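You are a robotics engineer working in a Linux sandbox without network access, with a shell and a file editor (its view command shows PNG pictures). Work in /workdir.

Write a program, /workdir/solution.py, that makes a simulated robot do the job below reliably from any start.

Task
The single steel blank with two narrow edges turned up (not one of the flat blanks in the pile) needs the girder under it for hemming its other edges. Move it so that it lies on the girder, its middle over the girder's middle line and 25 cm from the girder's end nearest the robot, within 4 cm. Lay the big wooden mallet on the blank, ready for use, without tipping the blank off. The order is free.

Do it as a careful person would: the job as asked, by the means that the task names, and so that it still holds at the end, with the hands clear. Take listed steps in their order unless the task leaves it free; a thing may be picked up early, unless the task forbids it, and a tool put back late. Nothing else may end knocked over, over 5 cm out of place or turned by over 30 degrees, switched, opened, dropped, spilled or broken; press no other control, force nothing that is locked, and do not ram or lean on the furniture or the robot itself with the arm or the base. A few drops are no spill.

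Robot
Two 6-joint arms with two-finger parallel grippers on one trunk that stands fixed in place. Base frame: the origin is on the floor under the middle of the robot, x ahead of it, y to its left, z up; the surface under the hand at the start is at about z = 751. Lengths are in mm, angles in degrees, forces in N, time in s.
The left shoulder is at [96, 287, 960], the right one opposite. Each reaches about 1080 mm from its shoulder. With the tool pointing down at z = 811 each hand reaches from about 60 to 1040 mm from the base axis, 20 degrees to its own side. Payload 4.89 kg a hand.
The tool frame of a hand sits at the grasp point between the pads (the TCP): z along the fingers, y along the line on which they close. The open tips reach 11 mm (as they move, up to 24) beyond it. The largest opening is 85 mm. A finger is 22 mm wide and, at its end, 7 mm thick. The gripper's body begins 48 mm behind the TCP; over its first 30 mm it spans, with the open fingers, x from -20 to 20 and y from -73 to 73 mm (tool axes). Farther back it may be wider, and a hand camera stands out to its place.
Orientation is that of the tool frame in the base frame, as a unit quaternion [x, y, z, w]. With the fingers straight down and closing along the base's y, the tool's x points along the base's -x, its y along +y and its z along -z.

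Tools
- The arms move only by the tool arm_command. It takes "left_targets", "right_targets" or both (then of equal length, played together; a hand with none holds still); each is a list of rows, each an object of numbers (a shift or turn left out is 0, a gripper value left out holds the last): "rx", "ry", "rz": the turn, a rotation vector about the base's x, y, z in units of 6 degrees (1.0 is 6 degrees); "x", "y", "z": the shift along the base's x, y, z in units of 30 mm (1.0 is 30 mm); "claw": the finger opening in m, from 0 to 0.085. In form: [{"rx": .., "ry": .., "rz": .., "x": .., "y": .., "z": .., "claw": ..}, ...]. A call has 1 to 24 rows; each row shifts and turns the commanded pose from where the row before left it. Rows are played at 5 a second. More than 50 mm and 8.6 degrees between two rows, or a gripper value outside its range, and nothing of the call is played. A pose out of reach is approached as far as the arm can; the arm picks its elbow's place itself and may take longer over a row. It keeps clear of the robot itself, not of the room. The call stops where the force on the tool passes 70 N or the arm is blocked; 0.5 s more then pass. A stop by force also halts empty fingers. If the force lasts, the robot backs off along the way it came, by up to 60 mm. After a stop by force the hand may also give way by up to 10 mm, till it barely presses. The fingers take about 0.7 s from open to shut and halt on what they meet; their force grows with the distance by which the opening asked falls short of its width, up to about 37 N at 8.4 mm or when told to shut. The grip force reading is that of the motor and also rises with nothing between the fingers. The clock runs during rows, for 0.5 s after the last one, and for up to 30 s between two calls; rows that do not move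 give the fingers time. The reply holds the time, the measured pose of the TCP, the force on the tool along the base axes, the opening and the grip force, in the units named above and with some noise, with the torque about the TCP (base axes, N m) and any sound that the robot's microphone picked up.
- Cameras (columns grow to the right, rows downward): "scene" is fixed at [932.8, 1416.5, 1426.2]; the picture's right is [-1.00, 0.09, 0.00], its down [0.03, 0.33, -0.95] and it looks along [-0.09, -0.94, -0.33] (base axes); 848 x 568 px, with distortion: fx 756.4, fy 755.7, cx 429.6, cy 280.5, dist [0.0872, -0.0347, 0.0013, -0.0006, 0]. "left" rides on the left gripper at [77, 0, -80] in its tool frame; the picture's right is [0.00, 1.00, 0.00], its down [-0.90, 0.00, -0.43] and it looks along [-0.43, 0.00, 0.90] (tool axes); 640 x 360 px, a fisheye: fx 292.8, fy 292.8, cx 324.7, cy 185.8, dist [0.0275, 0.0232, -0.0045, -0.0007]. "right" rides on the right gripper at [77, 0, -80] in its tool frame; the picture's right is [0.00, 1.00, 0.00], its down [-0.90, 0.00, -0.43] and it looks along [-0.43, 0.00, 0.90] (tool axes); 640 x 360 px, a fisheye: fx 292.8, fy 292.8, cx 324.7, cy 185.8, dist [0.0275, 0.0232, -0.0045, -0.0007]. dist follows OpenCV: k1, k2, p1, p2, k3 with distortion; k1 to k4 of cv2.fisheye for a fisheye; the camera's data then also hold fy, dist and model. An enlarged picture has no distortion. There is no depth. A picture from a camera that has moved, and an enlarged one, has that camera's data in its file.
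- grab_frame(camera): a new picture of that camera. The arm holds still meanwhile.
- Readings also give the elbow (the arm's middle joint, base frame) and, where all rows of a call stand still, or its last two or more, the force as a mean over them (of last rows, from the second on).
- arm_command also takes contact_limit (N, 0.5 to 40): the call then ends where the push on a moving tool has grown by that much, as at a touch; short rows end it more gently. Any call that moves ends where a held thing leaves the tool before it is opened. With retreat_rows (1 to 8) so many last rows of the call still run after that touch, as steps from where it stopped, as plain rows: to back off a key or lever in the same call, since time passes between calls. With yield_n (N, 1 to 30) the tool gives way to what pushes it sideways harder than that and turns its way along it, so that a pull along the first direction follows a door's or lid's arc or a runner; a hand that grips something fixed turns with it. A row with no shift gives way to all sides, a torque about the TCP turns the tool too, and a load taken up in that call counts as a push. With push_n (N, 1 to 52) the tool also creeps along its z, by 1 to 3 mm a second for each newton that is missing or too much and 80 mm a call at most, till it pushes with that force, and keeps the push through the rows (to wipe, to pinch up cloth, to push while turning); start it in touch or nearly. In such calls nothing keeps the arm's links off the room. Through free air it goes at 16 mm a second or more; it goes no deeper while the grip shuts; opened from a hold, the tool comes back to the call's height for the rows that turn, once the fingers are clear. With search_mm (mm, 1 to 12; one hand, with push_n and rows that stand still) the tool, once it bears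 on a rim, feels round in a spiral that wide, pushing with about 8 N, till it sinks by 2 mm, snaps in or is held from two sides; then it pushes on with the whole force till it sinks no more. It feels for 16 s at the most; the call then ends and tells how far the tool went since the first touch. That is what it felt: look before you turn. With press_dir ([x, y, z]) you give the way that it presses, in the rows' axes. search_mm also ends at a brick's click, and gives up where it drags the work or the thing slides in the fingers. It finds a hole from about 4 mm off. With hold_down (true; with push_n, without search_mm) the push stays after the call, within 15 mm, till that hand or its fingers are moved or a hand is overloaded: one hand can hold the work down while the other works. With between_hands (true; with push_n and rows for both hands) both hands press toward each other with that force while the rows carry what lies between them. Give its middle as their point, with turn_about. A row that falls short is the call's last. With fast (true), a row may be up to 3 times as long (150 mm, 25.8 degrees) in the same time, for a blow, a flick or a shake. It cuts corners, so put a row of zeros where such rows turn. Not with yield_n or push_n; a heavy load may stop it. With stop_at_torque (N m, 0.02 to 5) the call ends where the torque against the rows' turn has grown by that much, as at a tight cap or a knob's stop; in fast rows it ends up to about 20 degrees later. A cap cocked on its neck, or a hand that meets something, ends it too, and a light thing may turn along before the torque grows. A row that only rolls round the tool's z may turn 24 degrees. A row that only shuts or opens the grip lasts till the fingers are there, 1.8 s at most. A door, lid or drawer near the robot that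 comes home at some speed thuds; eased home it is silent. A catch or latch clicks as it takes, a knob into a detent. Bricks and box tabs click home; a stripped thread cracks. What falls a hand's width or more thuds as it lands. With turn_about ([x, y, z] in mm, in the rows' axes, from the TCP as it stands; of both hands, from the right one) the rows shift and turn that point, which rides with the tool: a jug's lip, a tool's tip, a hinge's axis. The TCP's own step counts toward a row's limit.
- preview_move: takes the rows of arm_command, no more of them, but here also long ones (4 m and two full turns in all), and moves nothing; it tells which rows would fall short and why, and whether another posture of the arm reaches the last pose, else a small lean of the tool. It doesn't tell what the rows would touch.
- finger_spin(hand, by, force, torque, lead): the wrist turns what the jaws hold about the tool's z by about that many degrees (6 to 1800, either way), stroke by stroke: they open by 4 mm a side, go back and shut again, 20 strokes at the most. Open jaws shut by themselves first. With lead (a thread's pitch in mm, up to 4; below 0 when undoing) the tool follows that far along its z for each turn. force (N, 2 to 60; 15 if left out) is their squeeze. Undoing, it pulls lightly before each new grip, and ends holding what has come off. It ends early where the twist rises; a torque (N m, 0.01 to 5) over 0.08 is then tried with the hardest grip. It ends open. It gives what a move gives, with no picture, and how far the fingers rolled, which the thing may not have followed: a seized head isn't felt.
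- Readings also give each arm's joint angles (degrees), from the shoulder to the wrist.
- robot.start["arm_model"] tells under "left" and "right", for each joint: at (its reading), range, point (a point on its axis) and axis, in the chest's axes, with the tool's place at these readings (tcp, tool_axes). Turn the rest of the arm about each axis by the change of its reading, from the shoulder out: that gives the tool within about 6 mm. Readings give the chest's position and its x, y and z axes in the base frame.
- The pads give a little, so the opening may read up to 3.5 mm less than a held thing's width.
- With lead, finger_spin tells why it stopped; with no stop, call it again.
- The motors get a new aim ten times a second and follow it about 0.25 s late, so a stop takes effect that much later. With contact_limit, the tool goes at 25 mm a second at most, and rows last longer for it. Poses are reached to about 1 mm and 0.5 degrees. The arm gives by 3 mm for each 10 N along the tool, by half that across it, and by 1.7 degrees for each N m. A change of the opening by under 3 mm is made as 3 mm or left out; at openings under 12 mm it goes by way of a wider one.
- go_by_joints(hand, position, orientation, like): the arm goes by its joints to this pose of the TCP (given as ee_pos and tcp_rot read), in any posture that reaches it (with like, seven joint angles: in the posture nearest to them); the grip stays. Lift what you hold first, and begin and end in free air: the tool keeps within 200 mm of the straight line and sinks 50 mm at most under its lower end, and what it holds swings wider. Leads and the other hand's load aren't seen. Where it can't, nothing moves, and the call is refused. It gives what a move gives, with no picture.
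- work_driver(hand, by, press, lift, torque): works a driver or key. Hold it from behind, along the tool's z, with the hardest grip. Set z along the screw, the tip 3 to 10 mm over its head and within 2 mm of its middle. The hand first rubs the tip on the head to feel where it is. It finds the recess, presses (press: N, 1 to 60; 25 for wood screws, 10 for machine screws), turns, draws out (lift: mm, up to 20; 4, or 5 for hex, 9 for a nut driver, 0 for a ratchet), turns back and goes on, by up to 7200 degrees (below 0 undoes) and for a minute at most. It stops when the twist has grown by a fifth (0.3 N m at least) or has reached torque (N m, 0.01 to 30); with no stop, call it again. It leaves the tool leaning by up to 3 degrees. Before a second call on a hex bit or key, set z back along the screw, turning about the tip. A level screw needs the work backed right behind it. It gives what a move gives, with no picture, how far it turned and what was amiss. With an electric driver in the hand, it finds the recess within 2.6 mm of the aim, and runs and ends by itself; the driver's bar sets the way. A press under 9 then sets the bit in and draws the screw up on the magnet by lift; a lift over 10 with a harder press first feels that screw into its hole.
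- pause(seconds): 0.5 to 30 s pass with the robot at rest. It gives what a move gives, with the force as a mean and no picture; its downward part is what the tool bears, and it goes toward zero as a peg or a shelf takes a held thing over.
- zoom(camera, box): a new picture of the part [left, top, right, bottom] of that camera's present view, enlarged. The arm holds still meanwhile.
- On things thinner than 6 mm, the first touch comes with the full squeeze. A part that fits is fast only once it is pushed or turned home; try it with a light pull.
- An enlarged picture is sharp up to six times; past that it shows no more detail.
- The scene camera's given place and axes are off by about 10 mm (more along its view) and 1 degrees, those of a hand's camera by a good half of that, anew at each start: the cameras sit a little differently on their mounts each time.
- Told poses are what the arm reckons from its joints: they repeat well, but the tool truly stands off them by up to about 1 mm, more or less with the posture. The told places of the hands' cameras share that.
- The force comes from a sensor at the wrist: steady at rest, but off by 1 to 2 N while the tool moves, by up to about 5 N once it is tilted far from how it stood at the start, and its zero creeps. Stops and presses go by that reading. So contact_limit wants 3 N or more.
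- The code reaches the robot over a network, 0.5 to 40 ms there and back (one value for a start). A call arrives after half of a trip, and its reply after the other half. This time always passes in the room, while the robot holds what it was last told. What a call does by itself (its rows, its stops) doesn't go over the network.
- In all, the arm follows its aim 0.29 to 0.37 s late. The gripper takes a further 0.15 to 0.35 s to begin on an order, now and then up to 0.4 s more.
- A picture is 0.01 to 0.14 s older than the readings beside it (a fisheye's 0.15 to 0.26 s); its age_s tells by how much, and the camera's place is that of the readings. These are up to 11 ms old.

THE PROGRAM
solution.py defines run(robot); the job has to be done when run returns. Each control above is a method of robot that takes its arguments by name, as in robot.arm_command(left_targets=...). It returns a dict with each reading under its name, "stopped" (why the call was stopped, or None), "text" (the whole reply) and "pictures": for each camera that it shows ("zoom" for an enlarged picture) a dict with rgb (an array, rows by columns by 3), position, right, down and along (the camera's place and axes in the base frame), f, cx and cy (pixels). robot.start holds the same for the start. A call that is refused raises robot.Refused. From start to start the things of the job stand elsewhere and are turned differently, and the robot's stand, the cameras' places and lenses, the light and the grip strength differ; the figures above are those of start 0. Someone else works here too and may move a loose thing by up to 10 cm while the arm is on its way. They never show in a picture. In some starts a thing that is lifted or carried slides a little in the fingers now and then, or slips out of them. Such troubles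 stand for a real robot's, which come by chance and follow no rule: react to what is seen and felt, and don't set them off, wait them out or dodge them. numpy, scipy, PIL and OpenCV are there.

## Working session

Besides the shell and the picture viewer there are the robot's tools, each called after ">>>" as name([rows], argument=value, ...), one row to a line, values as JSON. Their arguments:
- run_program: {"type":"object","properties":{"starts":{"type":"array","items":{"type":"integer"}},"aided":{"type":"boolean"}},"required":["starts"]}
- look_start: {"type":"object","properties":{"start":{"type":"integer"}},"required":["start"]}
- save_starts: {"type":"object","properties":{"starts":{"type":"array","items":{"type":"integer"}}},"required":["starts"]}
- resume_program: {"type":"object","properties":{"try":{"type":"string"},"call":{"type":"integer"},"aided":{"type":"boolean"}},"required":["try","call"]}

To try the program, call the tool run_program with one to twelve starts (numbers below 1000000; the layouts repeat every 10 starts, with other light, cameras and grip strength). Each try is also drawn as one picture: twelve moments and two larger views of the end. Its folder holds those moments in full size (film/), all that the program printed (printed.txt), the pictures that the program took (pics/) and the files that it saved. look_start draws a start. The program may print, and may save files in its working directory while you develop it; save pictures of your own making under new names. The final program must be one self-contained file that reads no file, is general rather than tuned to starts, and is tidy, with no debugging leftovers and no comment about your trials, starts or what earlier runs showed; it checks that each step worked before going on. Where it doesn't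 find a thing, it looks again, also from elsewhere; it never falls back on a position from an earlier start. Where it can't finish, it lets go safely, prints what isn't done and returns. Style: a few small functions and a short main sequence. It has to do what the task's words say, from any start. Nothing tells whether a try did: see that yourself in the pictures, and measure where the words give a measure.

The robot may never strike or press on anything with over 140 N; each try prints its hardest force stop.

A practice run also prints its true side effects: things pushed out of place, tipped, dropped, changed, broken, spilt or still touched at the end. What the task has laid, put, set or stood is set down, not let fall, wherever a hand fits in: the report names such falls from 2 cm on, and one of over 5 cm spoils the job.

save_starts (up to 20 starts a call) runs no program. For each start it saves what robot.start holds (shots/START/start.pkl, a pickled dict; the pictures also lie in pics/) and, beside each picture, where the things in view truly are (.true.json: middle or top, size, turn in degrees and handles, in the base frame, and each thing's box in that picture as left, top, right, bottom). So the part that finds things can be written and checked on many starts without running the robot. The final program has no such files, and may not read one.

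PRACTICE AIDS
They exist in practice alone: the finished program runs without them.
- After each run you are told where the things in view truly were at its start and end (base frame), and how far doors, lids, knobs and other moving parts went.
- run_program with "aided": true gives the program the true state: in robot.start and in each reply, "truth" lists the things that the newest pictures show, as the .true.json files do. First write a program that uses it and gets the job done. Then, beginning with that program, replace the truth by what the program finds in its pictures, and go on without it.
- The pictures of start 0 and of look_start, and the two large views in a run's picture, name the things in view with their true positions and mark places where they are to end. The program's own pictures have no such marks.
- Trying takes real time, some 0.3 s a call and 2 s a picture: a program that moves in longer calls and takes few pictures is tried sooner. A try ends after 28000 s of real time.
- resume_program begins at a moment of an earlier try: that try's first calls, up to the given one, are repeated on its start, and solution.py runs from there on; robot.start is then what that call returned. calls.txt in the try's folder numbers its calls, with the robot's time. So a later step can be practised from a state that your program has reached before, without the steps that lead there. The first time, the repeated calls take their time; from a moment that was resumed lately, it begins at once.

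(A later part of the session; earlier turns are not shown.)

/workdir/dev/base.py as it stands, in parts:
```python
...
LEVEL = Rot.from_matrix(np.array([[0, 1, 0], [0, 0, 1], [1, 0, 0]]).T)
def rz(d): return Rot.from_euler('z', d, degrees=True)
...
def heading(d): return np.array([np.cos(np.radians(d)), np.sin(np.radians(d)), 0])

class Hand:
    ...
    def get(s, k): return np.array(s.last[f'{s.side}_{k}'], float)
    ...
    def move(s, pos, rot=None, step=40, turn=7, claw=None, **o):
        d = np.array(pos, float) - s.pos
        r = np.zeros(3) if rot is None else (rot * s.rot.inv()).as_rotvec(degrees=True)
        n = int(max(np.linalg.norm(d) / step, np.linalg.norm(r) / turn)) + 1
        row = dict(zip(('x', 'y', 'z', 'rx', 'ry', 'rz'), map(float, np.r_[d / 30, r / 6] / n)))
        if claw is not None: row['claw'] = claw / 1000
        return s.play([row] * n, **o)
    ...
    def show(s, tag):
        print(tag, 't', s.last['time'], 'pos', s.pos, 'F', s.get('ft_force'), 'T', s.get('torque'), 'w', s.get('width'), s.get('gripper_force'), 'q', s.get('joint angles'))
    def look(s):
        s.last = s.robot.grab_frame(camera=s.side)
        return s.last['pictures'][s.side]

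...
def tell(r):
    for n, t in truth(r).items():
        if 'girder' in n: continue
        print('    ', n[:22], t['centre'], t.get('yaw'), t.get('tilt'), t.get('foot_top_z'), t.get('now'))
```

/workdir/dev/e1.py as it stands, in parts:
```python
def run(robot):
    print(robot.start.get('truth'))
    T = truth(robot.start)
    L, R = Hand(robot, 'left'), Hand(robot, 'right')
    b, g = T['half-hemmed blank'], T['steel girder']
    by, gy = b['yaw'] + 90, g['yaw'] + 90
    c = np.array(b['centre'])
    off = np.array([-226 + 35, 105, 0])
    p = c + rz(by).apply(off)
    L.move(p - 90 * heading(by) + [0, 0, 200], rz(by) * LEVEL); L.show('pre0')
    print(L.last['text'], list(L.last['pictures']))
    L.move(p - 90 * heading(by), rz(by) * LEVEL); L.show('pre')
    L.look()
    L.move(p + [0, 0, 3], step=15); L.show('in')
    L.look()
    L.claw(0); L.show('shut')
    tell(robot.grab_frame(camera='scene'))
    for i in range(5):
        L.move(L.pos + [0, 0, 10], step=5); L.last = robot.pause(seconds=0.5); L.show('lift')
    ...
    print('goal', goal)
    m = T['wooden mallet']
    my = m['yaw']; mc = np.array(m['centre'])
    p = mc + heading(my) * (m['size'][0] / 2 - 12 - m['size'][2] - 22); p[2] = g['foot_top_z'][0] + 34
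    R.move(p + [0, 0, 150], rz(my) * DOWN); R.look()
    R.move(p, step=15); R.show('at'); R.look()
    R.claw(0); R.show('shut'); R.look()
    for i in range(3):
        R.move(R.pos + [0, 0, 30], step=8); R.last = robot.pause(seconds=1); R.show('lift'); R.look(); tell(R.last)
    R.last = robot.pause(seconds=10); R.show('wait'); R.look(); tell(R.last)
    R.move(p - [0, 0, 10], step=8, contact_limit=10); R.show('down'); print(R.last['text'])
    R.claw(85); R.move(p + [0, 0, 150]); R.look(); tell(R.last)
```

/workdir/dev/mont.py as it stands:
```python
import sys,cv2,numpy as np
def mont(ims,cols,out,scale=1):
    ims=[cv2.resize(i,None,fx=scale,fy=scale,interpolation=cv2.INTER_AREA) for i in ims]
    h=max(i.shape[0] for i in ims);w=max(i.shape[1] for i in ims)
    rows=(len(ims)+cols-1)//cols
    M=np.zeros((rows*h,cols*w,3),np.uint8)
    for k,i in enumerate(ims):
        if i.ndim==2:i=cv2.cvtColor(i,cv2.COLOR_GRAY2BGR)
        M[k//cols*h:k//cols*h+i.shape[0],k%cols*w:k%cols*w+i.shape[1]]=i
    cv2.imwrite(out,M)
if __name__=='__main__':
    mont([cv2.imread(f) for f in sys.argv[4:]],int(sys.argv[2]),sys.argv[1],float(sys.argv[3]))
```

>>> run_program(starts=[0], aided=true)

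```text
start 0: the program crashed; ended at 6 s after 3 calls; force stops 0; side effects: none; picture: runs/003_start0/film.png
truly, at the start (base frame, mm): half-hemmed blank middle [982.0, 394.0, 932.0], turned -84.0 degrees; steel girder middle [1313.0, 243.0, 840.0], turned -88.0 degrees; wooden mallet middle [533.0, -301.0, 783.0], turned 1.0 degrees; lock end hem of the half-hemmed blank middle [763.0, 372.0, 932.0], turned to -0.0 degrees (shut 0.0, open 90.0); lock end flange of the half-hemmed blank middle [792.0, 375.0, 932.0], turned to -0.0 degrees (shut 0.0, open 90.0)
truly, at the end (base frame, mm): half-hemmed blank middle [982.0, 394.0, 932.0], turned -84.0 degrees; steel girder middle [1313.0, 243.0, 840.0], turned -88.0 degrees; wooden mallet middle [533.0, -301.0, 783.0], turned 1.0 degrees; lock end hem of the half-hemmed blank middle [763.0, 372.0, 932.0], turned to -0.0 degrees (shut 0.0, open 90.0); lock end flange of the half-hemmed blank middle [792.0, 375.0, 932.0], turned to -0.0 degrees (shut 0.0, open 90.0); left side flange of the half-hemmed blank middle [966.0, 554.0, 935.0], turned to -0.0 degrees (shut 0.0, open 90.0); left side hem of the half-hemmed blank middle [965.0, 573.0, 939.0], turned to 138.0 degrees (shut 0.0, open 90.0); timber block middle [987.0, 470.0, 841.0], turned -85.0 degrees; lock end hem of the first blank middle [948.0, 636.0, 752.0], turned to 0.0 degrees (shut 0.0, open 90.0); lock end flange of the first blank middle [953.0, 664.0, 752.0], turned to 0.0 degrees (shut 0.0, open 90.0); right side flange of the half-hemmed blank middle [998.0, 233.0, 929.0], turned to 0.0 degrees (shut 0.0, open 90.0); right side hem of the half-hemmed blank middle [1001.0, 207.0, 934.0], turned to 62.0 degrees (shut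 0.0, open 90.0); lock end hem of the sixth blank middle [855.0, 805.0, 758.0], turned to 0.0 degrees (shut 0.0, open 90.0); lock end flange of the sixth blank middle [873.0, 828.0, 758.0], turned to 0.0 degrees (shut 0.0, open 90.0)
truly, parts that move: lock end hem of the half-hemmed blank turns from 0 (shut) to 90 (open) degrees: -0 at the start, -0 to -0 on the way, -0 at the end; lock end flange of the half-hemmed blank turns from 0 (shut) to 90 (open) degrees: -0 at the start, -0 to -0 on the way, -0 at the end; left side flange of the half-hemmed blank turns from 0 (shut) to 90 (open) degrees: -0 at the start, -0 to -0 on the way, -0 at the end; left side hem of the half-hemmed blank turns from 0 (shut) to 90 (open) degrees: 138 at the start, 138 to 138 on the way, 138 at the end; right side flange of the half-hemmed blank turns from 0 (shut) to 90 (open) degrees: 0 at the start, 0 to 0 on the way, 0 at the end; lock end hem of the first blank turns from 0 (shut) to 90 (open) degrees: 0 at the start, 0 to 0 on the way, 0 at the end; lock end flange of the first blank turns from 0 (shut) to 90 (open) degrees: 0 at the start, 0 to 0 on the way, 0 at the end; right side hem of the half-hemmed blank turns from 0 (shut) to 90 (open) degrees: 62 at the start, 62 to 62 on the way, 62 at the end
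{'name': 'steel girder', 'centre': [1313.0, 243.0, 840.0], 'size': [133.0, 1600.0, 177.0], 'yaw': -88.0, 'tilt': 0, 'foot_top_z': [751.0, 928.0]}, {'name': 'wooden mallet', 'centre': [533.0, -301.0, 783.0], 'size': [388.0, 156.0, 86.0], 'yaw': 1.0, 'tilt': 5, 'foot_top_z': [725.0, 842.0]}, {'name': 'lock end hem of the half-hemmed blank', 'centre': [763.0, 372.0, 932.0], 'moves': 'turns', 'axis': [-0.1, 0.99, 0.02], 'pivot': [768.0, 372.0, 932.0], 'now': -0.0, 'shut_open': [0.0, 90.0]}, {'name': 'lock end flange of the half-hemmed blank', 'centre': [792.0, 375.0, 932.0], 'moves': 'turns', 'axis': [-0.1, 0.99, 0.02], 'pivot': [814.0, 377.0, 932.0], 'now': -0.0, 'shut_open': [0.0, 90.0]}]
pre0 t 4.1 pos [ 691.7  468.6 1132.6] F [-3.   1.1  1.1] T [-0.06  0.17 -0.23] w 85.2 0.0 q [-23.4  20.4   0.  125.6 235.9  72.7 -90. ]
time: 4.1
left_ee_pos: [691.7, 468.6, 1132.6]
left_tcp_rot: [0.473, 0.526, 0.525, 0.472]
left_ft_force: [-3.0, 1.1, 1.1]
left_torque: [-0.06, 0.17, -0.23]
left_width: 85.2
left_gripper_force: 0.0
left_joint angles: [-23.4, 20.4, 0.0, 125.6, 235.9, 72.7, -90.0]
left_elbow: [199.3, 472.2, 1357.9]
right_ee_pos: [543.4, -137.9, 1159.5]
right_tcp_rot: [0.0, 1.0, 0.0, 0.0]
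right_ft_force: [0.1, -0.3, -0.1]
right_torque: [0.03, 0.01, -0.02]
right_width: 85.2
right_gripper_force: 0.0
right_joint angles: [16.4, 7.0, 0.0, 80.1, 87.2, 90.0, 16.4]
right_elbow: [108.0, -399.0, 1382.0]
left joints allow a turn about the tool's z of: [80.0, -260.0]
chest position: [-0.0, -0.0, 960.1]
chest axes: [[1.0, 0.0, 0.0], [0.0, 1.0, 0.0], [0.0, 0.0, 1.0]] []
pre t 6.0 pos [691.8 469.  931.8] F [-3.   1.1  1.1] T [-0.05  0.17 -0.19] w 85.2 0.1 q [-23.4  51.9   0.  123.2 265.1  72.6 -89.9]
Traceback (most recent call last):
  File "solution.py", line 64, in run
    L.move(p + [0, 0, 3], step=15); L.show('in')
    ~~~~~~^^^^^^^^^^^^^^^^^^^^^^^^
  File "solution.py", line 30, in move
    d = np.array(pos, float) - s.pos
                               ^^^^^
  File "solution.py", line 19, in pos
    def pos(s): return s.get('ee_pos')
                       ~~~~~^^^^^^^^^^
  File "solution.py", line 17, in get
    def get(s, k): return np.array(s.last[f'{s.side}_{k}'], float)
                                   ~~~~~~^^^^^^^^^^^^^^^^^
KeyError: 'left_ee_pos'
```

```bash
cd /workdir; python3 - <<'E'
s=open('dev/base.py').read()
s=s.replace("""        s.last = s.robot.grab_frame(camera=s.side)
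        return s.last['pictures'][s.side]""","""        s.frame = s.robot.grab_frame(camera=s.side)
        return s.frame['pictures'][s.side]""")
s=s.replace("if 'girder' in n: continue","if not (n in ('half-hemmed blank','wooden mallet','timber block') or ('lock' in n and 'half' in n)): continue")
open('dev/base.py','w').write(s)
s=open('dev/e1.py').read()
s=s.replace("tell(R.last)","tell(R.frame)").replace("    print(robot.start.get('truth'))\n","")
s=s.replace("""    L.move(p - 90 * heading(by) + [0, 0, 200], rz(by) * LEVEL); L.show('pre0')
    print(L.last['text'], list(L.last['pictures']))""","""    L.last = robot.go_by_joints(hand='left', position=list(map(float, p - 90 * heading(by) + [0, 0, 200])), orientation=list(map(float, (rz(by) * LEVEL).as_quat())), like=[-23, 10, 0, 110, 30, -72, 90]); L.show('pre0')
    print(L.last['stopped'])""")
s=s.replace("; print(R.last['text'])","")
open('dev/e1.py','w').write(s)
E
cat dev/base.py dev/e1.py > solution.py
```

```text
(no output)
```

>>> run_program(starts=[0], aided=true)

```text
start 0: the program ran to its end; ended at 72 s after 54 calls; force stops 0; side effects: none; picture: runs/004_start0/film.png
truly, at the start (base frame, mm): half-hemmed blank middle [982.0, 394.0, 932.0], turned -84.0 degrees; steel girder middle [1313.0, 243.0, 840.0], turned -88.0 degrees; wooden mallet middle [533.0, -301.0, 783.0], turned 1.0 degrees; lock end hem of the half-hemmed blank middle [763.0, 372.0, 932.0], turned to -0.0 degrees (shut 0.0, open 90.0); lock end flange of the half-hemmed blank middle [792.0, 375.0, 932.0], turned to -0.0 degrees (shut 0.0, open 90.0)
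truly, at the end (base frame, mm): half-hemmed blank middle [765.0, 225.0, 930.0], turned -88.0 degrees; steel girder middle [1313.0, 243.0, 840.0], turned -88.0 degrees; wooden mallet middle [527.0, -301.0, 783.0], turned 1.0 degrees; lock end hem of the half-hemmed blank middle [545.0, 217.0, 930.0], turned to -0.0 degrees (shut 0.0, open 90.0); lock end flange of the half-hemmed blank middle [574.0, 218.0, 930.0], turned to -0.2 degrees (shut 0.0, open 90.0); left side flange of the half-hemmed blank middle [759.0, 387.0, 932.0], turned to -0.0 degrees (shut 0.0, open 90.0); left side hem of the half-hemmed blank middle [759.0, 405.0, 936.0], turned to 138.0 degrees (shut 0.0, open 90.0); ball-pein hammer middle [763.0, -60.0, 763.0], turned 6.0 degrees; right side hem of the half-hemmed blank middle [772.0, 38.0, 932.0], turned to 62.0 degrees (shut 0.0, open 90.0); right side flange of the half-hemmed blank middle [771.0, 64.0, 928.0], turned to -0.0 degrees (shut 0.0, open 90.0); metal sliver middle [799.0, 52.0, 752.0], turned -100.0 degrees
truly, parts that move: lock end hem of the half-hemmed blank turns from 0 (shut) to 90 (open) degrees: -0 at the start, -0 to -0 on the way, -0 at the end; lock end flange of the half-hemmed blank turns from 0 (shut) to 90 (open) degrees: -0 at the start, -0.2 to -0 on the way, -0.2 at the end; left side flange of the half-hemmed blank turns from 0 (shut) to 90 (open) degrees: -0 at the start, -0 to -0 on the way, -0 at the end; left side hem of the half-hemmed blank turns from 0 (shut) to 90 (open) degrees: 138 at the start, 138 to 138 on the way, 138 at the end; right side flange of the half-hemmed blank turns from 0 (shut) to 90 (open) degrees: 0 at the start, 0 to 0 on the way, -0 at the end; lock end hem of the first blank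 turns from 0 (shut) to 90 (open) degrees: 0 at the start, 0 to 0 on the way, 0 at the end; lock end flange of the first blank turns from 0 (shut) to 90 (open) degrees: 0 at the start, 0 to 0 on the way, 0 at the end; right side hem of the half-hemmed blank turns from 0 (shut) to 90 (open) degrees: 62 at the start, 62 to 62 on the way, 62 at the end
] F [ 0.7 -0.6  0.1] T [0.09 0.07 0.03] w 85.2 0.1 q [ -1.3  28.2   0.  113.5 141.7  90.2  -2.4]
shut t 46.1 pos [ 606.8 -299.7  785.1] F [ 0.6 -1.3  0.2] T [0.28 0.13 0.06] w 28.3 36.8 q [ -1.3  28.2   0.  113.5 141.7  90.2  -2.3]
lift t 49.1 pos [ 606.3 -299.8  814.8] F [ 0.2 -0.1 -5.1] T [ 0.    0.12 -0.04] w 27.9 36.5 q [ -1.3  24.8   0.  112.6 137.3  90.2  -2.4]
     half-hemmed blank [765.0, 225.0, 930.0] -88.0 1 [927.0, 932.0] None
     wooden mallet [537.0, -301.0, 840.0] 1.0 20 [735.0, 946.0] None
     lock end hem of the ha [545.0, 217.0, 930.0] None None None -0.0
     lock end flange of the [574.0, 218.0, 930.0] None None None -0.2
lift t 52.1 pos [ 606.1 -299.9  844.7] F [-0.1  0.2 -7. ] T [-0.04  0.14  0.  ] w 27.9 37.1 q [ -1.3  21.8   0.  111.2 132.8  90.2  -2.4]
     half-hemmed blank [765.0, 225.0, 930.0] -88.0 1 [927.0, 932.0] None
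     wooden mallet [537.0, -301.0, 871.0] 1.0 21 [763.0, 980.0] None
     lock end hem of the ha [545.0, 217.0, 930.0] None None None -0.0
     lock end flange of the [574.0, 218.0, 930.0] None None None -0.2
lift t 55.1 pos [ 606.4 -299.7  874.6] F [ 0.3  0.3 -6. ] T [-0.03  0.2   0.01] w 28.3 36.9 q [ -1.5  18.9   0.  109.9 128.7  89.8  -2.6]
     half-hemmed blank [765.0, 225.0, 930.0] -88.0 1 [927.0, 932.0] None
     wooden mallet [539.0, -301.0, 901.0] 1.0 24 [784.0, 1019.0] None
     lock end hem of the ha [545.0, 217.0, 930.0] None None None -0.0
     lock end flange of the [574.0, 218.0, 930.0] None None None -0.2
wait t 65.6 pos [ 606.4 -299.7  874.6] F [ 0.1  0.1 -6.1] T [-0.01  0.18 -0.01] w 28.3 36.3 q [ -1.5  18.9   0.  109.9 128.7  89.8  -2.6]
     half-hemmed blank [765.0, 225.0, 930.0] -88.0 1 [927.0, 932.0] None
     wooden mallet [539.0, -301.0, 901.0] 1.0 24 [784.0, 1019.0] None
     lock end hem of the ha [545.0, 217.0, 930.0] None None None -0.0
     lock end flange of the [574.0, 218.0, 930.0] None None None -0.2
STOP stopped in row 9 (right hand): the force on the tool changed by as much as was asked; the commanded pose now lies on the row's line, as far along as the tool got
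down t 68.8 pos [ 606.3 -299.9  820.4] F [ 0.1  0.3 -6. ] T [ 0.08  0.09 -0.01] w 28.3 36.2 q [ -1.5  24.    0.  112.9 137.3  89.9  -2.5]
     half-hemmed blank [765.0, 225.0, 930.0] -88.0 1 [927.0, 932.0] None
     wooden mallet [527.0, -301.0, 783.0] 1.0 5 [725.0, 842.0] None
     lock end hem of the ha [545.0, 217.0, 930.0] None None None -0.0
     lock end flange of the [574.0, 218.0, 930.0] None None None -0.2
```

```bash
cd /workdir; grep -v "lock end\|mallet\|timber" runs/004_start0/printed.txt | cut -c1-150 | head -40; ls runs/004_start0 runs/004_start0/pics
```

```text
pre0 t 4.0 pos [ 691.7  468.9 1132.4] F [-3.4  1.   1.3] T [-0.04  0.21 -0.22] w 85.2 0.0 q [-23.4   0.9   0.  112.1  23.2 -72.6  90.2]
None
pre t 5.9 pos [691.5 469.1 931.7] F [-3.1  1.1  0.9] T [-0.03  0.14 -0.22] w 85.2 0.1 q [-23.5  20.6   0.  125.5  55.8 -72.5  89.9]
in t 8.0 pos [780.9 477.8 934.9] F [-2.9  1.   1.1] T [-0.06  0.18 -0.19] w 85.2 0.0 q [-20.1  28.9   0.  110.1  48.7 -75.9  89.9]
shut t 10.4 pos [780.7 478.  934. ] F [-3.4  0.9  1.3] T [ 0.27  0.32 -0.18] w 1.2 29.9 q [-20.1  28.9   0.  110.1  48.5 -75.9  89.3]
     half-hemmed blank [982.0, 394.0, 932.0] -84.0 1 [929.0, 936.0] None
lift t 12.9 pos [780.6 477.9 944.7] F [-2.6  0.7 -6.1] T [ 0.35  1.03 -0.16] w 1.6 30.5 q [-20.1  27.7   0.  109.7  46.7 -75.9  89.5]
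     half-hemmed blank [982.0, 394.0, 938.0] -84.0 2 [929.0, 946.0] None
lift t 15.3 pos [780.9 477.9 953.1] F [-2.7  0.6 -6.4] T [ 0.45  1.33 -0.18] w 2.3 31.4 q [-20.1  26.8   0.  109.3  45.3 -75.8  89.6]
     half-hemmed blank [982.0, 394.0, 942.0] -84.0 3 [931.0, 954.0] None
lift t 17.6 pos [780.5 478.2 963.3] F [-3.4  0.6 -6.5] T [ 0.49  1.43 -0.45] w 4.0 32.2 q [-20.2  25.9   0.  109.2  44.7 -75.6  90. ]
     half-hemmed blank [982.0, 394.0, 948.0] -84.0 5 [932.0, 964.0] None
lift t 20.8 pos [781.3 477.6 974.3] F [-3.2  0.9 -6.9] T [ 0.5   1.48 -0.32] w 5.2 33.7 q [-19.9  24.9   0.  108.7  43.4 -76.3  89.8]
     half-hemmed blank [983.0, 395.0, 954.0] -84.0 6 [933.0, 975.0] None
lift t 23.0 pos [780.7 478.7 984.3] F [-2.9  1.2 -7.2] T [ 0.6   1.75 -0.22] w 6.0 34.2 q [-20.   23.8   0.  108.2  41.5 -76.4  89.7]
     half-hemmed blank [982.0, 397.0, 959.0] -84.0 7 [934.0, 985.0] None
half t 26.5 pos [674.7 400.1 984. ] F [-2.9  1.  -7.1] T [ 0.6   1.71 -0.21] w 6.4 34.4 q [-14.1  12.1   0.  125.8  47.7 -81.8  90.1]
     half-hemmed blank [875.0, 317.0, 959.0] -84.0 7 [934.0, 984.0] None
over t 30.9 pos [569.2 320.9 985. ] F [-3.5  1.1 -7.1] T [ 0.72  1.64 -0.14] w 6.4 35.3 q [ -5.7   0.3   0.  139.5  49.6 -86.4  89.7]
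     half-hemmed blank [764.0, 225.0, 959.0] -88.0 7 [932.0, 986.0] None
down t 34.1 pos [569.3 321.9 931.2] F [-3.5  0.7 -3.7] T [ 0.5   0.65 -0.15] w 1.2 30.3 q [ -5.8  10.4   0.  142.7  63.8 -86.5  89.8]
     half-hemmed blank [765.0, 225.0, 930.0] -88.0 1 [927.0, 933.0] None
open t 37.1 pos [568.1 322.1 929.1] F [-2.8  0.8  1.3] T [-0.01  0.22 -0.14] w 50.4 0.1 q [ -5.8  10.3   0.  142.7  63.  -86.5  89.7]
out t 39.1 pos [478.6 319.5 929.3] F [-3.   0.9  1.1] T [-0.01  0.2  -0.15] w 50.4 0.0 q [ -8.   -0.6   0.  155.9  65.3 -84.2  89.7]
     half-hemmed blank [765.0, 225.0, 930.0] -88.0 1 [927.0, 932.0] None
goal [763.33504514 223.80527681 928.        ]
at t 44.1 pos [ 606.9 -299.7  785.1] F [ 0.7 -0.6  0.1] T [0.09 0.07 0.03] w 85.2 0.1 q [ -1.3  28.2   0.  113.5 141.7  90.2  -2.4]
shut t 46.1 pos [ 606.8 -299.7  785.1] F [ 0.6 -1.3  0.2] T [0.28 0.13 0.06] w 28.3 36.8 q [ -1.3  28.2   0.  113.5 141.7  90.2  -2.3]
lift t 49.1 pos [ 606.3 -299.8  814.8] F [ 0.2 -0.1 -5.1] T [ 0.    0.12 -0.04] w 27.9 36.5 q [ -1.3  24.8   0.  112.6 137.3  90.2  -2.4]
     half-hemmed blank [765.0, 225.0, 930.0] -88.0 1 [927.0, 932.0] None
lift t 52.1 pos [ 606.1 -299.9  844.7] F [-0.1  0.2 -7. ] T [-0.04  0.14  0.  ] w 27.9 37.1 q [ -1.3  21.8   0.  111.2 132.8  90.2  -2.4]
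     half-hemmed blank [765.0, 225.0, 930.0] -88.0 1 [927.0, 932.0] None
lift t 55.1 pos [ 606.4 -299.7  874.6] F [ 0.3  0.3 -6. ] T [-0.03  0.2   0.01] w 28.3 36.9 q [ -1.5  18.9   0.  109.9 128.7  89.8  -2.6]
     half-hemmed blank [765.0, 225.0, 930.0] -88.0 1 [927.0, 932.0] None
wait t 65.6 pos [ 606.4 -299.7  874.6] F [ 0.1  0.1 -6.1] T [-0.01  0.18 -0.01] w 28.3 36.3 q [ -1.5  18.9   0.  109.9 128.7  89.8  -2.6]
     half-hemmed blank [765.0, 225.0, 930.0] -88.0 1 [927.0, 932.0] None
STOP stopped in row 9 (right hand): the force on the tool changed by as much as was asked; the commanded pose now lies on the row's line, as far along
down t 68.8 pos [ 606.3 -299.9  820.4] F [ 0.1  0.3 -6. ] T [ 0.08  0.09 -0.01] w 28.3 36.2 q [ -1.5  24.    0.  112.9 137.3  89.9  -2.5]
     half-hemmed blank [765.0, 225.0, 930.0] -88.0 1 [927.0, 932.0] None
runs/004_start0:
calls.txt
film
film.png
pics
printed.txt
solution.py

runs/004_start0/pics:
000_left.json
000_left.png
000_right.json
000_right.png
000_scene.json
000_scene.png
004_left.json
004_left.png
006_left.json
006_left.png
008_scene.json
008_scene.png
011_scene.json
011_scene.png
014_scene.json
014_scene.png
017_scene.json
017_scene.png
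020_scene.json
020_scene.png
023_scene.json
023_scene.png
024_left.json
024_left.png
026_scene.json
026_scene.png
028_scene.json
028_scene.png
030_scene.json
030_scene.png
031_left.json
031_left.png
035_scene.json
035_scene.png
037_right.json
037_right.png
039_right.json
039_right.png
042_right.json
042_right.png
045_right.json
045_right.png
049_right.json
049_right.png
052_right.json
052_right.png
055_right.json
055_right.png
060_right.json
060_right.png
```

View /workdir/runs/004_start0/film.png

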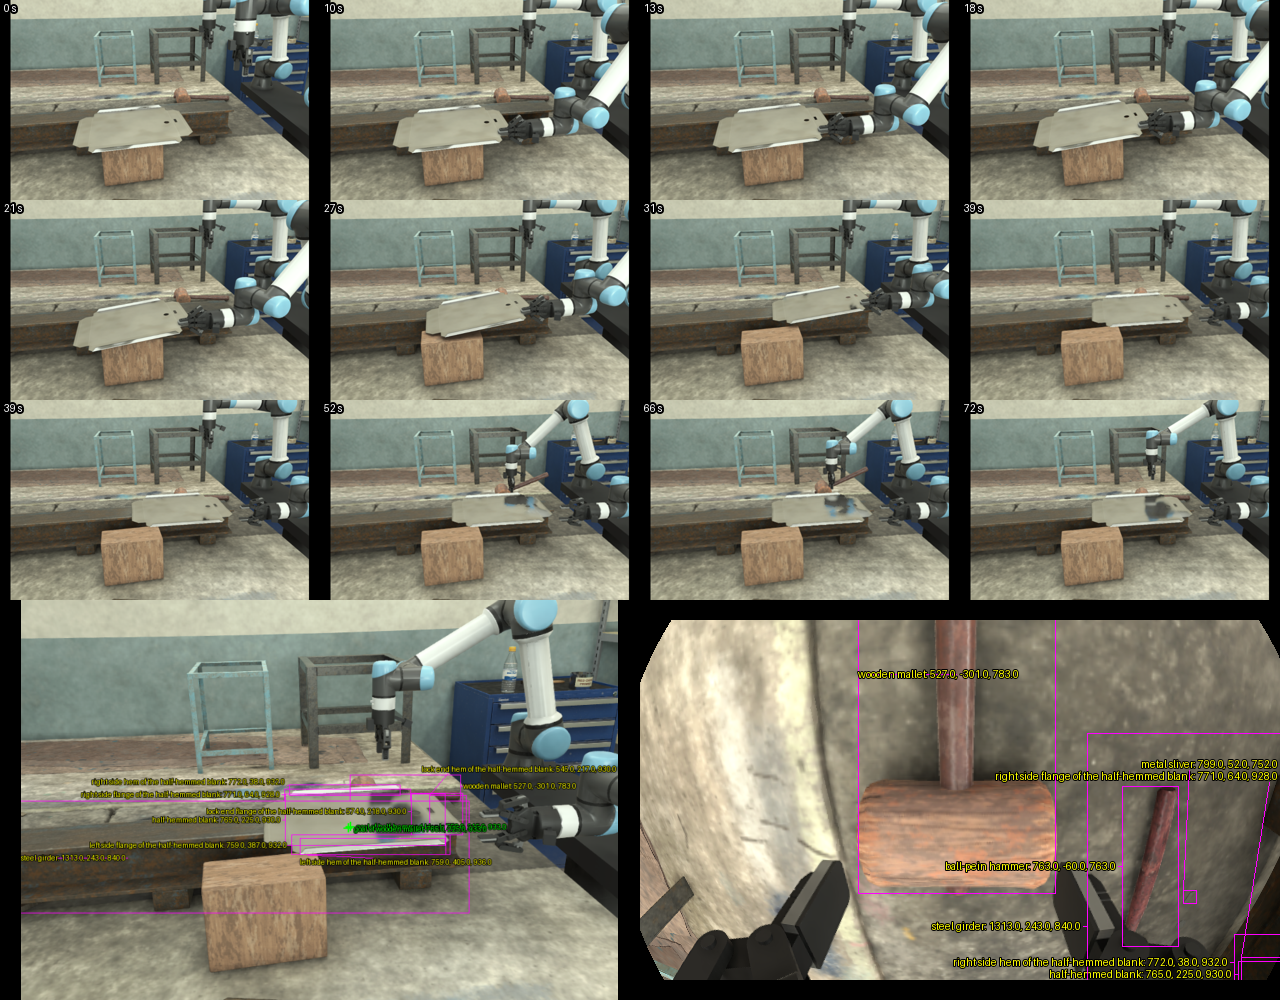

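```bash
cd /workdir; cat > dev/vis.py <<'E'
import json, glob, pickle, cv2, numpy as np
def load(path):
    p = json.load(open(path[:-4] + '.json'))
    p = {k: (np.array(v) if isinstance(v, list) else v) for k, v in p.items()}
    p['rgb'] = cv2.imread(path)[..., ::-1].copy()
    return p
def project(p, X):
    c = (np.asarray(X, float) - p['position']) @ np.array([p['right'], p['down'], p['along']]).T
    r = np.hypot(c[..., 0], c[..., 1]) + 1e-9
    if p['model'] == 'fisheye':
        t = np.arctan2(r, c[..., 2]); k = p['dist']
        s = t * (1 + k[0]*t**2 + k[1]*t**4 + k[2]*t**6 + k[3]*t**8) / r
    else:
        t = r / c[..., 2]; k = p['dist']; s = (1 + k[0]*t**2 + k[1]*t**4) / c[..., 2]
    return np.stack([p['cx'] + p['f'] * s * c[..., 0], p['cy'] + p['fy'] * s * c[..., 1]], -1)
def ortho(p, z, x0, x1, y0, y1, res=1):
    X, Y = np.meshgrid(np.arange(x0, x1, res), np.arange(y1, y0, -res))
    uv = project(p, np.stack([X, Y, np.full_like(X, z)], -1)).astype(np.float32)
    return cv2.remap(p['rgb'][..., ::-1].copy(), uv, None, cv2.INTER_CUBIC)
E
python3 dev/mont.py dev/t.png 3 1 runs/004_start0/pics/{004_left,006_left,024_left,031_left,037_right,039_right,042_right,052_right}.png
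```

```text
(no output)
```

View /workdir/dev/t.png

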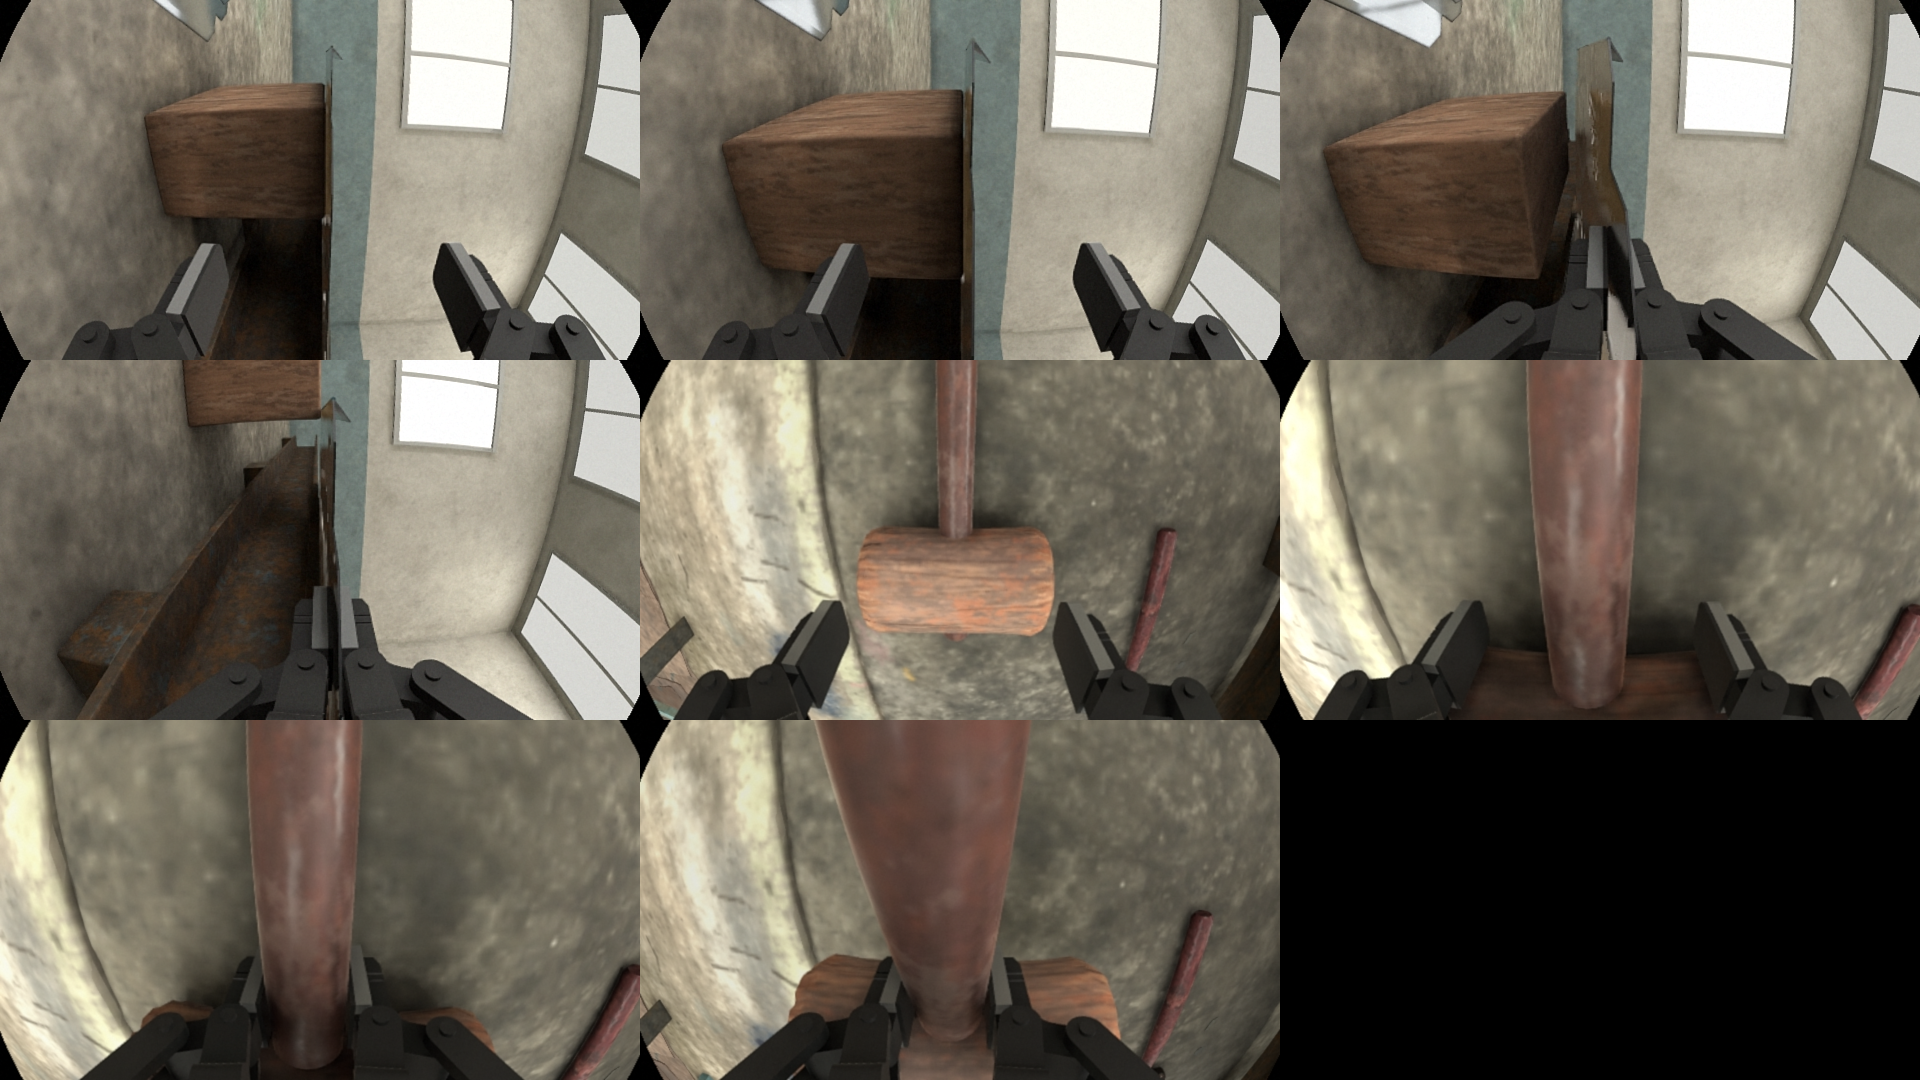

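```bash
cd /workdir; cat > dev/base.py <<'E'
import pickle
import cv2
import numpy as np
from scipy.spatial.transform import Rotation as Rot

DOWN = Rot.from_quat([0, 1, 0, 0])
LEVEL = Rot.from_matrix(np.array([[0, 1, 0], [0, 0, 1], [1, 0, 0]]).T)
UP = np.array([0, 0, 1.])
def rz(d): return Rot.from_euler('z', d, degrees=True)
def ry(d): return Rot.from_euler('y', d, degrees=True)
def rx(d): return Rot.from_euler('x', d, degrees=True)
def heading(d): return np.array([np.cos(np.radians(d)), np.sin(np.radians(d)), 0])
def wrap(a): return (a + 180) % 360 - 180
def pointing(yaw, pitch=0): return rz(yaw) * ry(-pitch) * DOWN
LOG = []
TR = {}

class Hand:
    def __init__(s, robot, side):
        s.robot, s.side, s.last = robot, side, robot.start
        s.sign = 1 if side == 'left' else -1
        s.base = np.array([60, 420 * s.sign, 960.])
    def get(s, k): return np.array(s.last[f'{s.side}_{k}'], float)
    @property
    def pos(s): return s.get('ee_pos')
    @property
    def rot(s): return Rot.from_quat(s.get('tcp_rot'))
    def play(s, rows, **o):
        for i in range(0, len(rows), 24):
            s.last = s.robot.arm_command(**{s.side + '_targets': rows[i:i + 24]}, **o)
            extra = [l for l in s.last['text'].split('\n') if not l.startswith(('left', 'right', 'chest', 'time'))]
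            if extra: print('TXT', extra)
            if s.last['stopped']:
                break
        return s.last['stopped']
    def azimuth(s, pos, rot):
        w = pos - rot.apply([0, 0, 242]) - s.base
        return np.degrees(np.arctan2(w[1], w[0]) + s.sign * np.arcsin(min(1, 133 / np.hypot(*w[:2]))))
    def stretch(s, pos, rot):
        w = pos - rot.apply([0, 0, 242]) - s.base
        n = heading(s.azimuth(pos, rot) + 90)
        link = np.cross(rot.apply(UP), n); link /= np.linalg.norm(link)
        w = w - 100 * link
        return np.linalg.norm(w - n * (w @ n))
    def move(s, pos, rot=None, step=40, turn=7, claw=None, **o):
        pos = np.array(pos, float)
        rot = s.rot if rot is None else rot
        d = pos - s.pos
        r = (rot * s.rot.inv()).as_rotvec(degrees=True)
        roll = s.sign * s.get('joint angles')[6] + r[2] - wrap(s.azimuth(pos, rot) - s.azimuth(s.pos, s.rot))
        spin = wrap(roll) - roll
        n = int(max(np.linalg.norm(d) / step, np.linalg.norm(r + spin * UP) / turn)) + 1
        t = np.linspace(0, 1, n + 1)[:, None]
        way = Rot.from_rotvec(t * spin * UP, degrees=True) * Rot.from_rotvec(t * r, degrees=True)
        rows = [dict(zip(('x', 'y', 'z', 'rx', 'ry', 'rz'), map(float, np.r_[d / 30 / n, v / 6]))) for v in (way[1:] * way[:-1].inv()).as_rotvec(degrees=True)]
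        if claw is not None: rows[0]['claw'] = claw / 1000
        st = s.play(rows, **o)
        if not st and np.linalg.norm(s.pos - pos) > 8: print('SHORT', pos.round(), s.pos, s.stretch(pos, rot))
        return st
    def jump(s, pos, rot, like):
        s.last = s.robot.go_by_joints(hand=s.side, position=list(map(float, pos)), orientation=list(map(float, rot.as_quat())), like=like)
        if s.last['stopped']: print('STOP', s.last['stopped'])
    def claw(s, w): return s.play([{'claw': w / 1000}, {}, {}])
    def show(s, tag):
        print(tag, 't', s.last['time'], 'pos', s.pos, 'F', s.get('ft_force'), 'T', s.get('torque'), 'w', s.get('width'), s.get('gripper_force'), 'q', s.get('joint angles').round())
    def look(s, tag=''):
        s.frame = s.robot.grab_frame(camera=s.side)
        p = s.frame['pictures'][s.side]
        TR.update(truth(s.frame))
        LOG.append(dict(tag=tag, side=s.side, pic=p, truth=dict(TR), seen=list(truth(s.frame)), width=s.get('width')))
        return p
    def view(s, target, yaw, lean, dist, tag):
        rot = pointing(yaw, lean - 17)
        eye = np.array(target) - dist * pointing(yaw, lean).apply(UP)
        s.move(eye - rot.apply([77, 0, -80]), rot)
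        return s.look(tag)

def truth(r):
    return {x['name']: x for x in r.get('truth') or []}
def tell(*names):
    for n in names:
        t = TR.get(n)
        if t: print('    ', n[:22], t['centre'], t.get('yaw'), t.get('tilt'), t.get('foot_top_z'), t['size'])
E
cat > dev/e2.py <<'E'
B, M, G = 'half-hemmed blank', 'wooden mallet', 'steel girder'
PITCH = 0
def mallet():
    m = TR[M]; yaw = m['yaw']; r = m['size'][2] / 2
    c = np.array(m['centre']); k = m['size'][0] / 2 - 12 - r
    head = c + heading(yaw) * k + UP * k * np.sin(np.radians(m['tilt']))
    return head, yaw, r

def pick(H):
    head, yaw, r = mallet()
    H.move(head - heading(yaw) * 70 + UP * 260, pointing(yaw)); H.look('mal_close')
    head, yaw, r = mallet()
    p = head - heading(yaw) * (r + 30) - UP * 12
    rot = pointing(yaw, PITCH)
    H.move(p + UP * 150, rot); H.look('mal_pre'); tell(M)
    head, yaw, r = mallet()
    p = head - heading(yaw) * (r + 30) - UP * 12
    rot = pointing(yaw, PITCH)
    H.move(p + UP * 100, rot)
    H.move(p, step=15)
    H.claw(40)
    H.move(p + heading(yaw) * 24, step=4); H.show('slid')
    H.claw(0); H.show('shut')
    H.move(H.pos + UP * 60, step=10); H.show('lift'); H.look('held'); tell(M)
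    return p[2] - (head[2] - r)

def lay(H, p):
    H.move(p + UP * 50, step=20); H.look('held'); tell(M)
    H.move(p - UP * 10, step=5, contact_limit=25); H.show('down'); H.look('held'); tell(M)
    H.claw(85); H.move(H.pos + UP * 150, step=20); H.look('laid'); tell(M)

def job(robot):
    TR.update(truth(robot.start))
    L, R = Hand(robot, 'left'), Hand(robot, 'right')
    R.view([680, -400, 751], -25, 18, 650, 'mal_survey')
    R.view([680, -400, 751], 50, 20, 650, 'mal_survey')
    L.view([650, 120, 928], 0, 25, 480, 'gir_survey')
    L.view([650, 120, 928], -60, 30, 480, 'gir_survey')
    g = TR[G]; gy = g['yaw'] + 90
    end = np.array(g['centre']) - 800 * heading(gy); end[2] = g['foot_top_z'][1]
    on = lambda a, b, c=0: end + rz(gy).apply([a, b, c])
    L.view(on(100, 0), gy - 45, 25, 330, 'gir_close')
    L.view(on(100, 0), gy + 10, 25, 330, 'gir_close')
    L.view(on(430, 170), gy + 25, 42, 520, 'bl_survey')
    L.view(on(430, 170), gy - 20, 38, 520, 'bl_survey')
    R.view(on(380, 110), gy + 50, 50, 640, 'watch0')
    b = TR[B]; by = b['yaw'] + 90; tell(B)
    off = np.array([-226 + 32, 108, 0]); SK = -15
    p = np.array(b['centre']) + rz(by).apply(off)
    L.jump(p - 90 * heading(by + SK) + UP * 200, rz(by + SK) * LEVEL, [-23, 10, 0, 110, 30, -60, 90])
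    L.move(p - 70 * heading(by + SK)); L.show('pre')
    R.look('watch1')
    b = TR[B]; by = b['yaw'] + 90; tell(B)
    p = np.array(b['centre']) + rz(by).apply(off)
    L.move(p - 70 * heading(by + SK), rz(by + SK) * LEVEL)
    L.move(p + UP * 3, step=15)
    L.claw(0); L.show('shut')
    p[2] = max(p[2], end[2]) + 12
    L.move(p, step=5); L.show('lift'); R.look('watch2'); tell(B)
    q = on(250, 0) + rz(gy).apply(off); q[2] = p[2]
    L.move(q, rz(gy + SK) * LEVEL, step=13); L.show('over'); R.look('watch3'); tell(B, 'timber block')
    q[2] = end[2]
    L.move(q, step=5); L.show('down')
    L.claw(60)
    L.move(L.pos - 70 * heading(gy + SK), step=15); L.show('out'); R.look('watch4'); tell(B); print('goal', on(250, 0).round())
    L.move(L.pos + UP * 200, claw=85)
    L.jump(on(60, 200, 300), pointing(gy), [-15, 0, 0, 90, 90, 90, -15])
    R.view([680, -400, 751], 0, 15, 600, 'mal_survey2')
    L.view(on(250, 0), gy - 50, 32, 500, 'bl_check')
    L.view(on(250, 0), gy, 32, 500, 'bl_check'); tell('timber block')
    L.move([450, 520, 1250], DOWN)
    h = pick(R)
    hi = end[2] + 110
    R.move(np.r_[R.pos[:2], hi], step=25)
    side = rz(-gy).apply(R.pos - end)[1]
    R.move(on(-130, side, 110), pointing(gy + 90, PITCH), step=25, turn=6)
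    R.move(on(-130, -80, 110), step=25); R.show('relay')
    lay(R, on(-130, -80, -177 + h))
    R.move(R.pos + UP * 200); R.move([480, -420, 1200], DOWN)
    L.view(on(-130, -120, -140), gy, 5, 520, 'mal_relay')
    h = pick(L)
    L.move(np.r_[L.pos[:2], hi], step=25)
    L.move(on(110, 0, 110), pointing(gy, PITCH), step=25, turn=6)
    L.move(on(320, 0, 100), step=25); L.show('over')
    lay(L, on(320, 0, h))
    L.view(on(250, 0), gy, 32, 500, 'end_check')
    L.view(on(250, 0), gy - 50, 32, 500, 'end_check'); tell(B, M)

def run(robot):
    try:
        job(robot)
    finally:
        pickle.dump(LOG, open('log.pkl', 'wb'))
        print('.' * 2500)
E
cat dev/base.py dev/e2.py > solution.py
```

```text
(no output)
```

>>> run_program(starts=[3,9], aided=true)

```text
start 3: the program ran to its end; ended at 143 s after 91 calls; force stops 0; side effects: none; picture: runs/005_start3/film.png
truly, at the start (base frame, mm): half-hemmed blank middle [1062.0, 406.0, 916.0], turned -88.0 degrees; steel girder middle [1381.0, 233.0, 829.0], turned -91.0 degrees; wooden mallet middle [616.0, -394.0, 771.0], turned 44.0 degrees; lock end hem of the half-hemmed blank middle [842.0, 400.0, 916.0], turned to 0.0 degrees (shut 0.0, open 90.0); lock end flange of the half-hemmed blank middle [871.0, 400.0, 916.0], turned to 0.0 degrees (shut 0.0, open 90.0)
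truly, at the end (base frame, mm): half-hemmed blank middle [831.0, 243.0, 918.0], turned -91.0 degrees; steel girder middle [1381.0, 233.0, 829.0], turned -91.0 degrees; wooden mallet middle [825.0, 242.0, 949.0], turned -1.0 degrees; left side hem of the half-hemmed blank middle [835.0, 423.0, 922.0], turned to 138.0 degrees (shut 0.0, open 90.0); left side flange of the half-hemmed blank middle [835.0, 404.0, 918.0], turned to -0.0 degrees (shut 0.0, open 90.0); lock end flange of the half-hemmed blank middle [640.0, 247.0, 918.0], turned to -0.0 degrees (shut 0.0, open 90.0); lock end hem of the half-hemmed blank middle [611.0, 248.0, 918.0], turned to 0.0 degrees (shut 0.0, open 90.0)
truly, parts that move: lock end hem of the half-hemmed blank turns from 0 (shut) to 90 (open) degrees: 0 at the start, 0 to 0 on the way, 0 at the end; lock end flange of the half-hemmed blank turns from 0 (shut) to 90 (open) degrees: 0 at the start, -0.1 to 0 on the way, -0 at the end; right side flange of the half-hemmed blank turns from 0 (shut) to 90 (open) degrees: -0 at the start, -0 to -0 on the way, -0 at the end; right side hem of the half-hemmed blank turns from 0 (shut) to 90 (open) degrees: 62 at the start, 62 to 62 on the way, 62 at the end; left side flange of the half-hemmed blank turns from 0 (shut) to 90 (open) degrees: -0 at the start, -0 to -0 on the way, -0 at the end; left side hem of the half-hemmed blank turns from 0 (shut) to 90 (open) degrees: 138 at the start, 138 to 138 on the way, 138 at the end; lock end hem of the first blank turns from 0 (shut) to 90 (open) degrees: 0 at the start, 0 to 0 on the way, 0 at the end; lock end flange of the first blank turns from 0 (shut) to 90 (open) degrees: 0 at the start, 0 to 0 on the way, 0 at the end
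................................................................................................................................................................................................................................................................................................................................................................................................................................................................................................................................................................................................................................................................................................................................................................................................................................................................................................................................................................................................................................................................................................................................................................................................................................................................................................................................................................................................................................................................................................................................................................................................................................................................................................................................................................................................................................................................................................................................................................................................................................................................................................................................................................................................................................................................................................................................................................................................................................................................................................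...................................................................................................

start 9: the program ran to its end; ended at 149 s after 92 calls; force stops 0; side effects: none; picture: runs/005_start9/film.png
truly, at the start (base frame, mm): half-hemmed blank middle [988.0, 210.0, 942.0], turned -90.0 degrees; steel girder middle [1307.0, -35.0, 839.0], turned -92.0 degrees; wooden mallet middle [629.0, -546.0, 783.0], turned 44.0 degrees
truly, at the end (base frame, mm): half-hemmed blank middle [770.0, -9.0, 932.0], turned -88.0 degrees; steel girder middle [1307.0, -35.0, 839.0], turned -92.0 degrees; wooden mallet middle [759.0, -16.0, 965.0], turned -2.0 degrees; left side hem of the half-hemmed blank middle [762.0, 170.0, 947.0], turned to 138.0 degrees (shut 0.0, open 90.0); left side flange of the half-hemmed blank middle [763.0, 151.0, 942.0], turned to 0.0 degrees (shut 0.0, open 90.0); lock end flange of the half-hemmed blank middle [578.0, -17.0, 931.0], turned to -0.1 degrees (shut 0.0, open 90.0); lock end hem of the half-hemmed blank middle [549.0, -18.0, 931.0], turned to 0.0 degrees (shut 0.0, open 90.0)
truly, parts that move: lock end hem of the half-hemmed blank turns from 0 (shut) to 90 (open) degrees: -0 at the start, -0 to -0 on the way, 0 at the end; lock end flange of the half-hemmed blank turns from 0 (shut) to 90 (open) degrees: -0 at the start, -0.1 to -0 on the way, -0.1 at the end; right side hem of the half-hemmed blank turns from 0 (shut) to 90 (open) degrees: 62 at the start, 62 to 62 on the way, 62 at the end; right side flange of the half-hemmed blank turns from 0 (shut) to 90 (open) degrees: -0 at the start, -0 to -0 on the way, -0 at the end; left side flange of the half-hemmed blank turns from 0 (shut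) to 90 (open) degrees: -0 at the start, -0 to -0 on the way, 0 at the end; left side hem of the half-hemmed blank turns from 0 (shut) to 90 (open) degrees: 138 at the start, 138 to 138 on the way, 138 at the end; lock end hem of the first blank turns from 0 (shut) to 90 (open) degrees: 0 at the start, 0 to 0 on the way, 0 at the end; lock end flange of the first blank turns from 0 (shut) to 90 (open) degrees: 0 at the start, 0 to 0 on the way, 0 at the end
..................................................................................................................................................................................................................................................................................................................................................................................................................................................................................................................................................................................................................................................................................................................................................................................................................................................................................................................................................................................................................................................................................................................................................................................................................................................................................................................................................................................................................................................................................................................................................................................................................................................................................................................................................................................................................................................................................................................................................................................................................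.................................................................................................................................................................................................................................................................................................................................................................................................................................................................................................................................................................................
```

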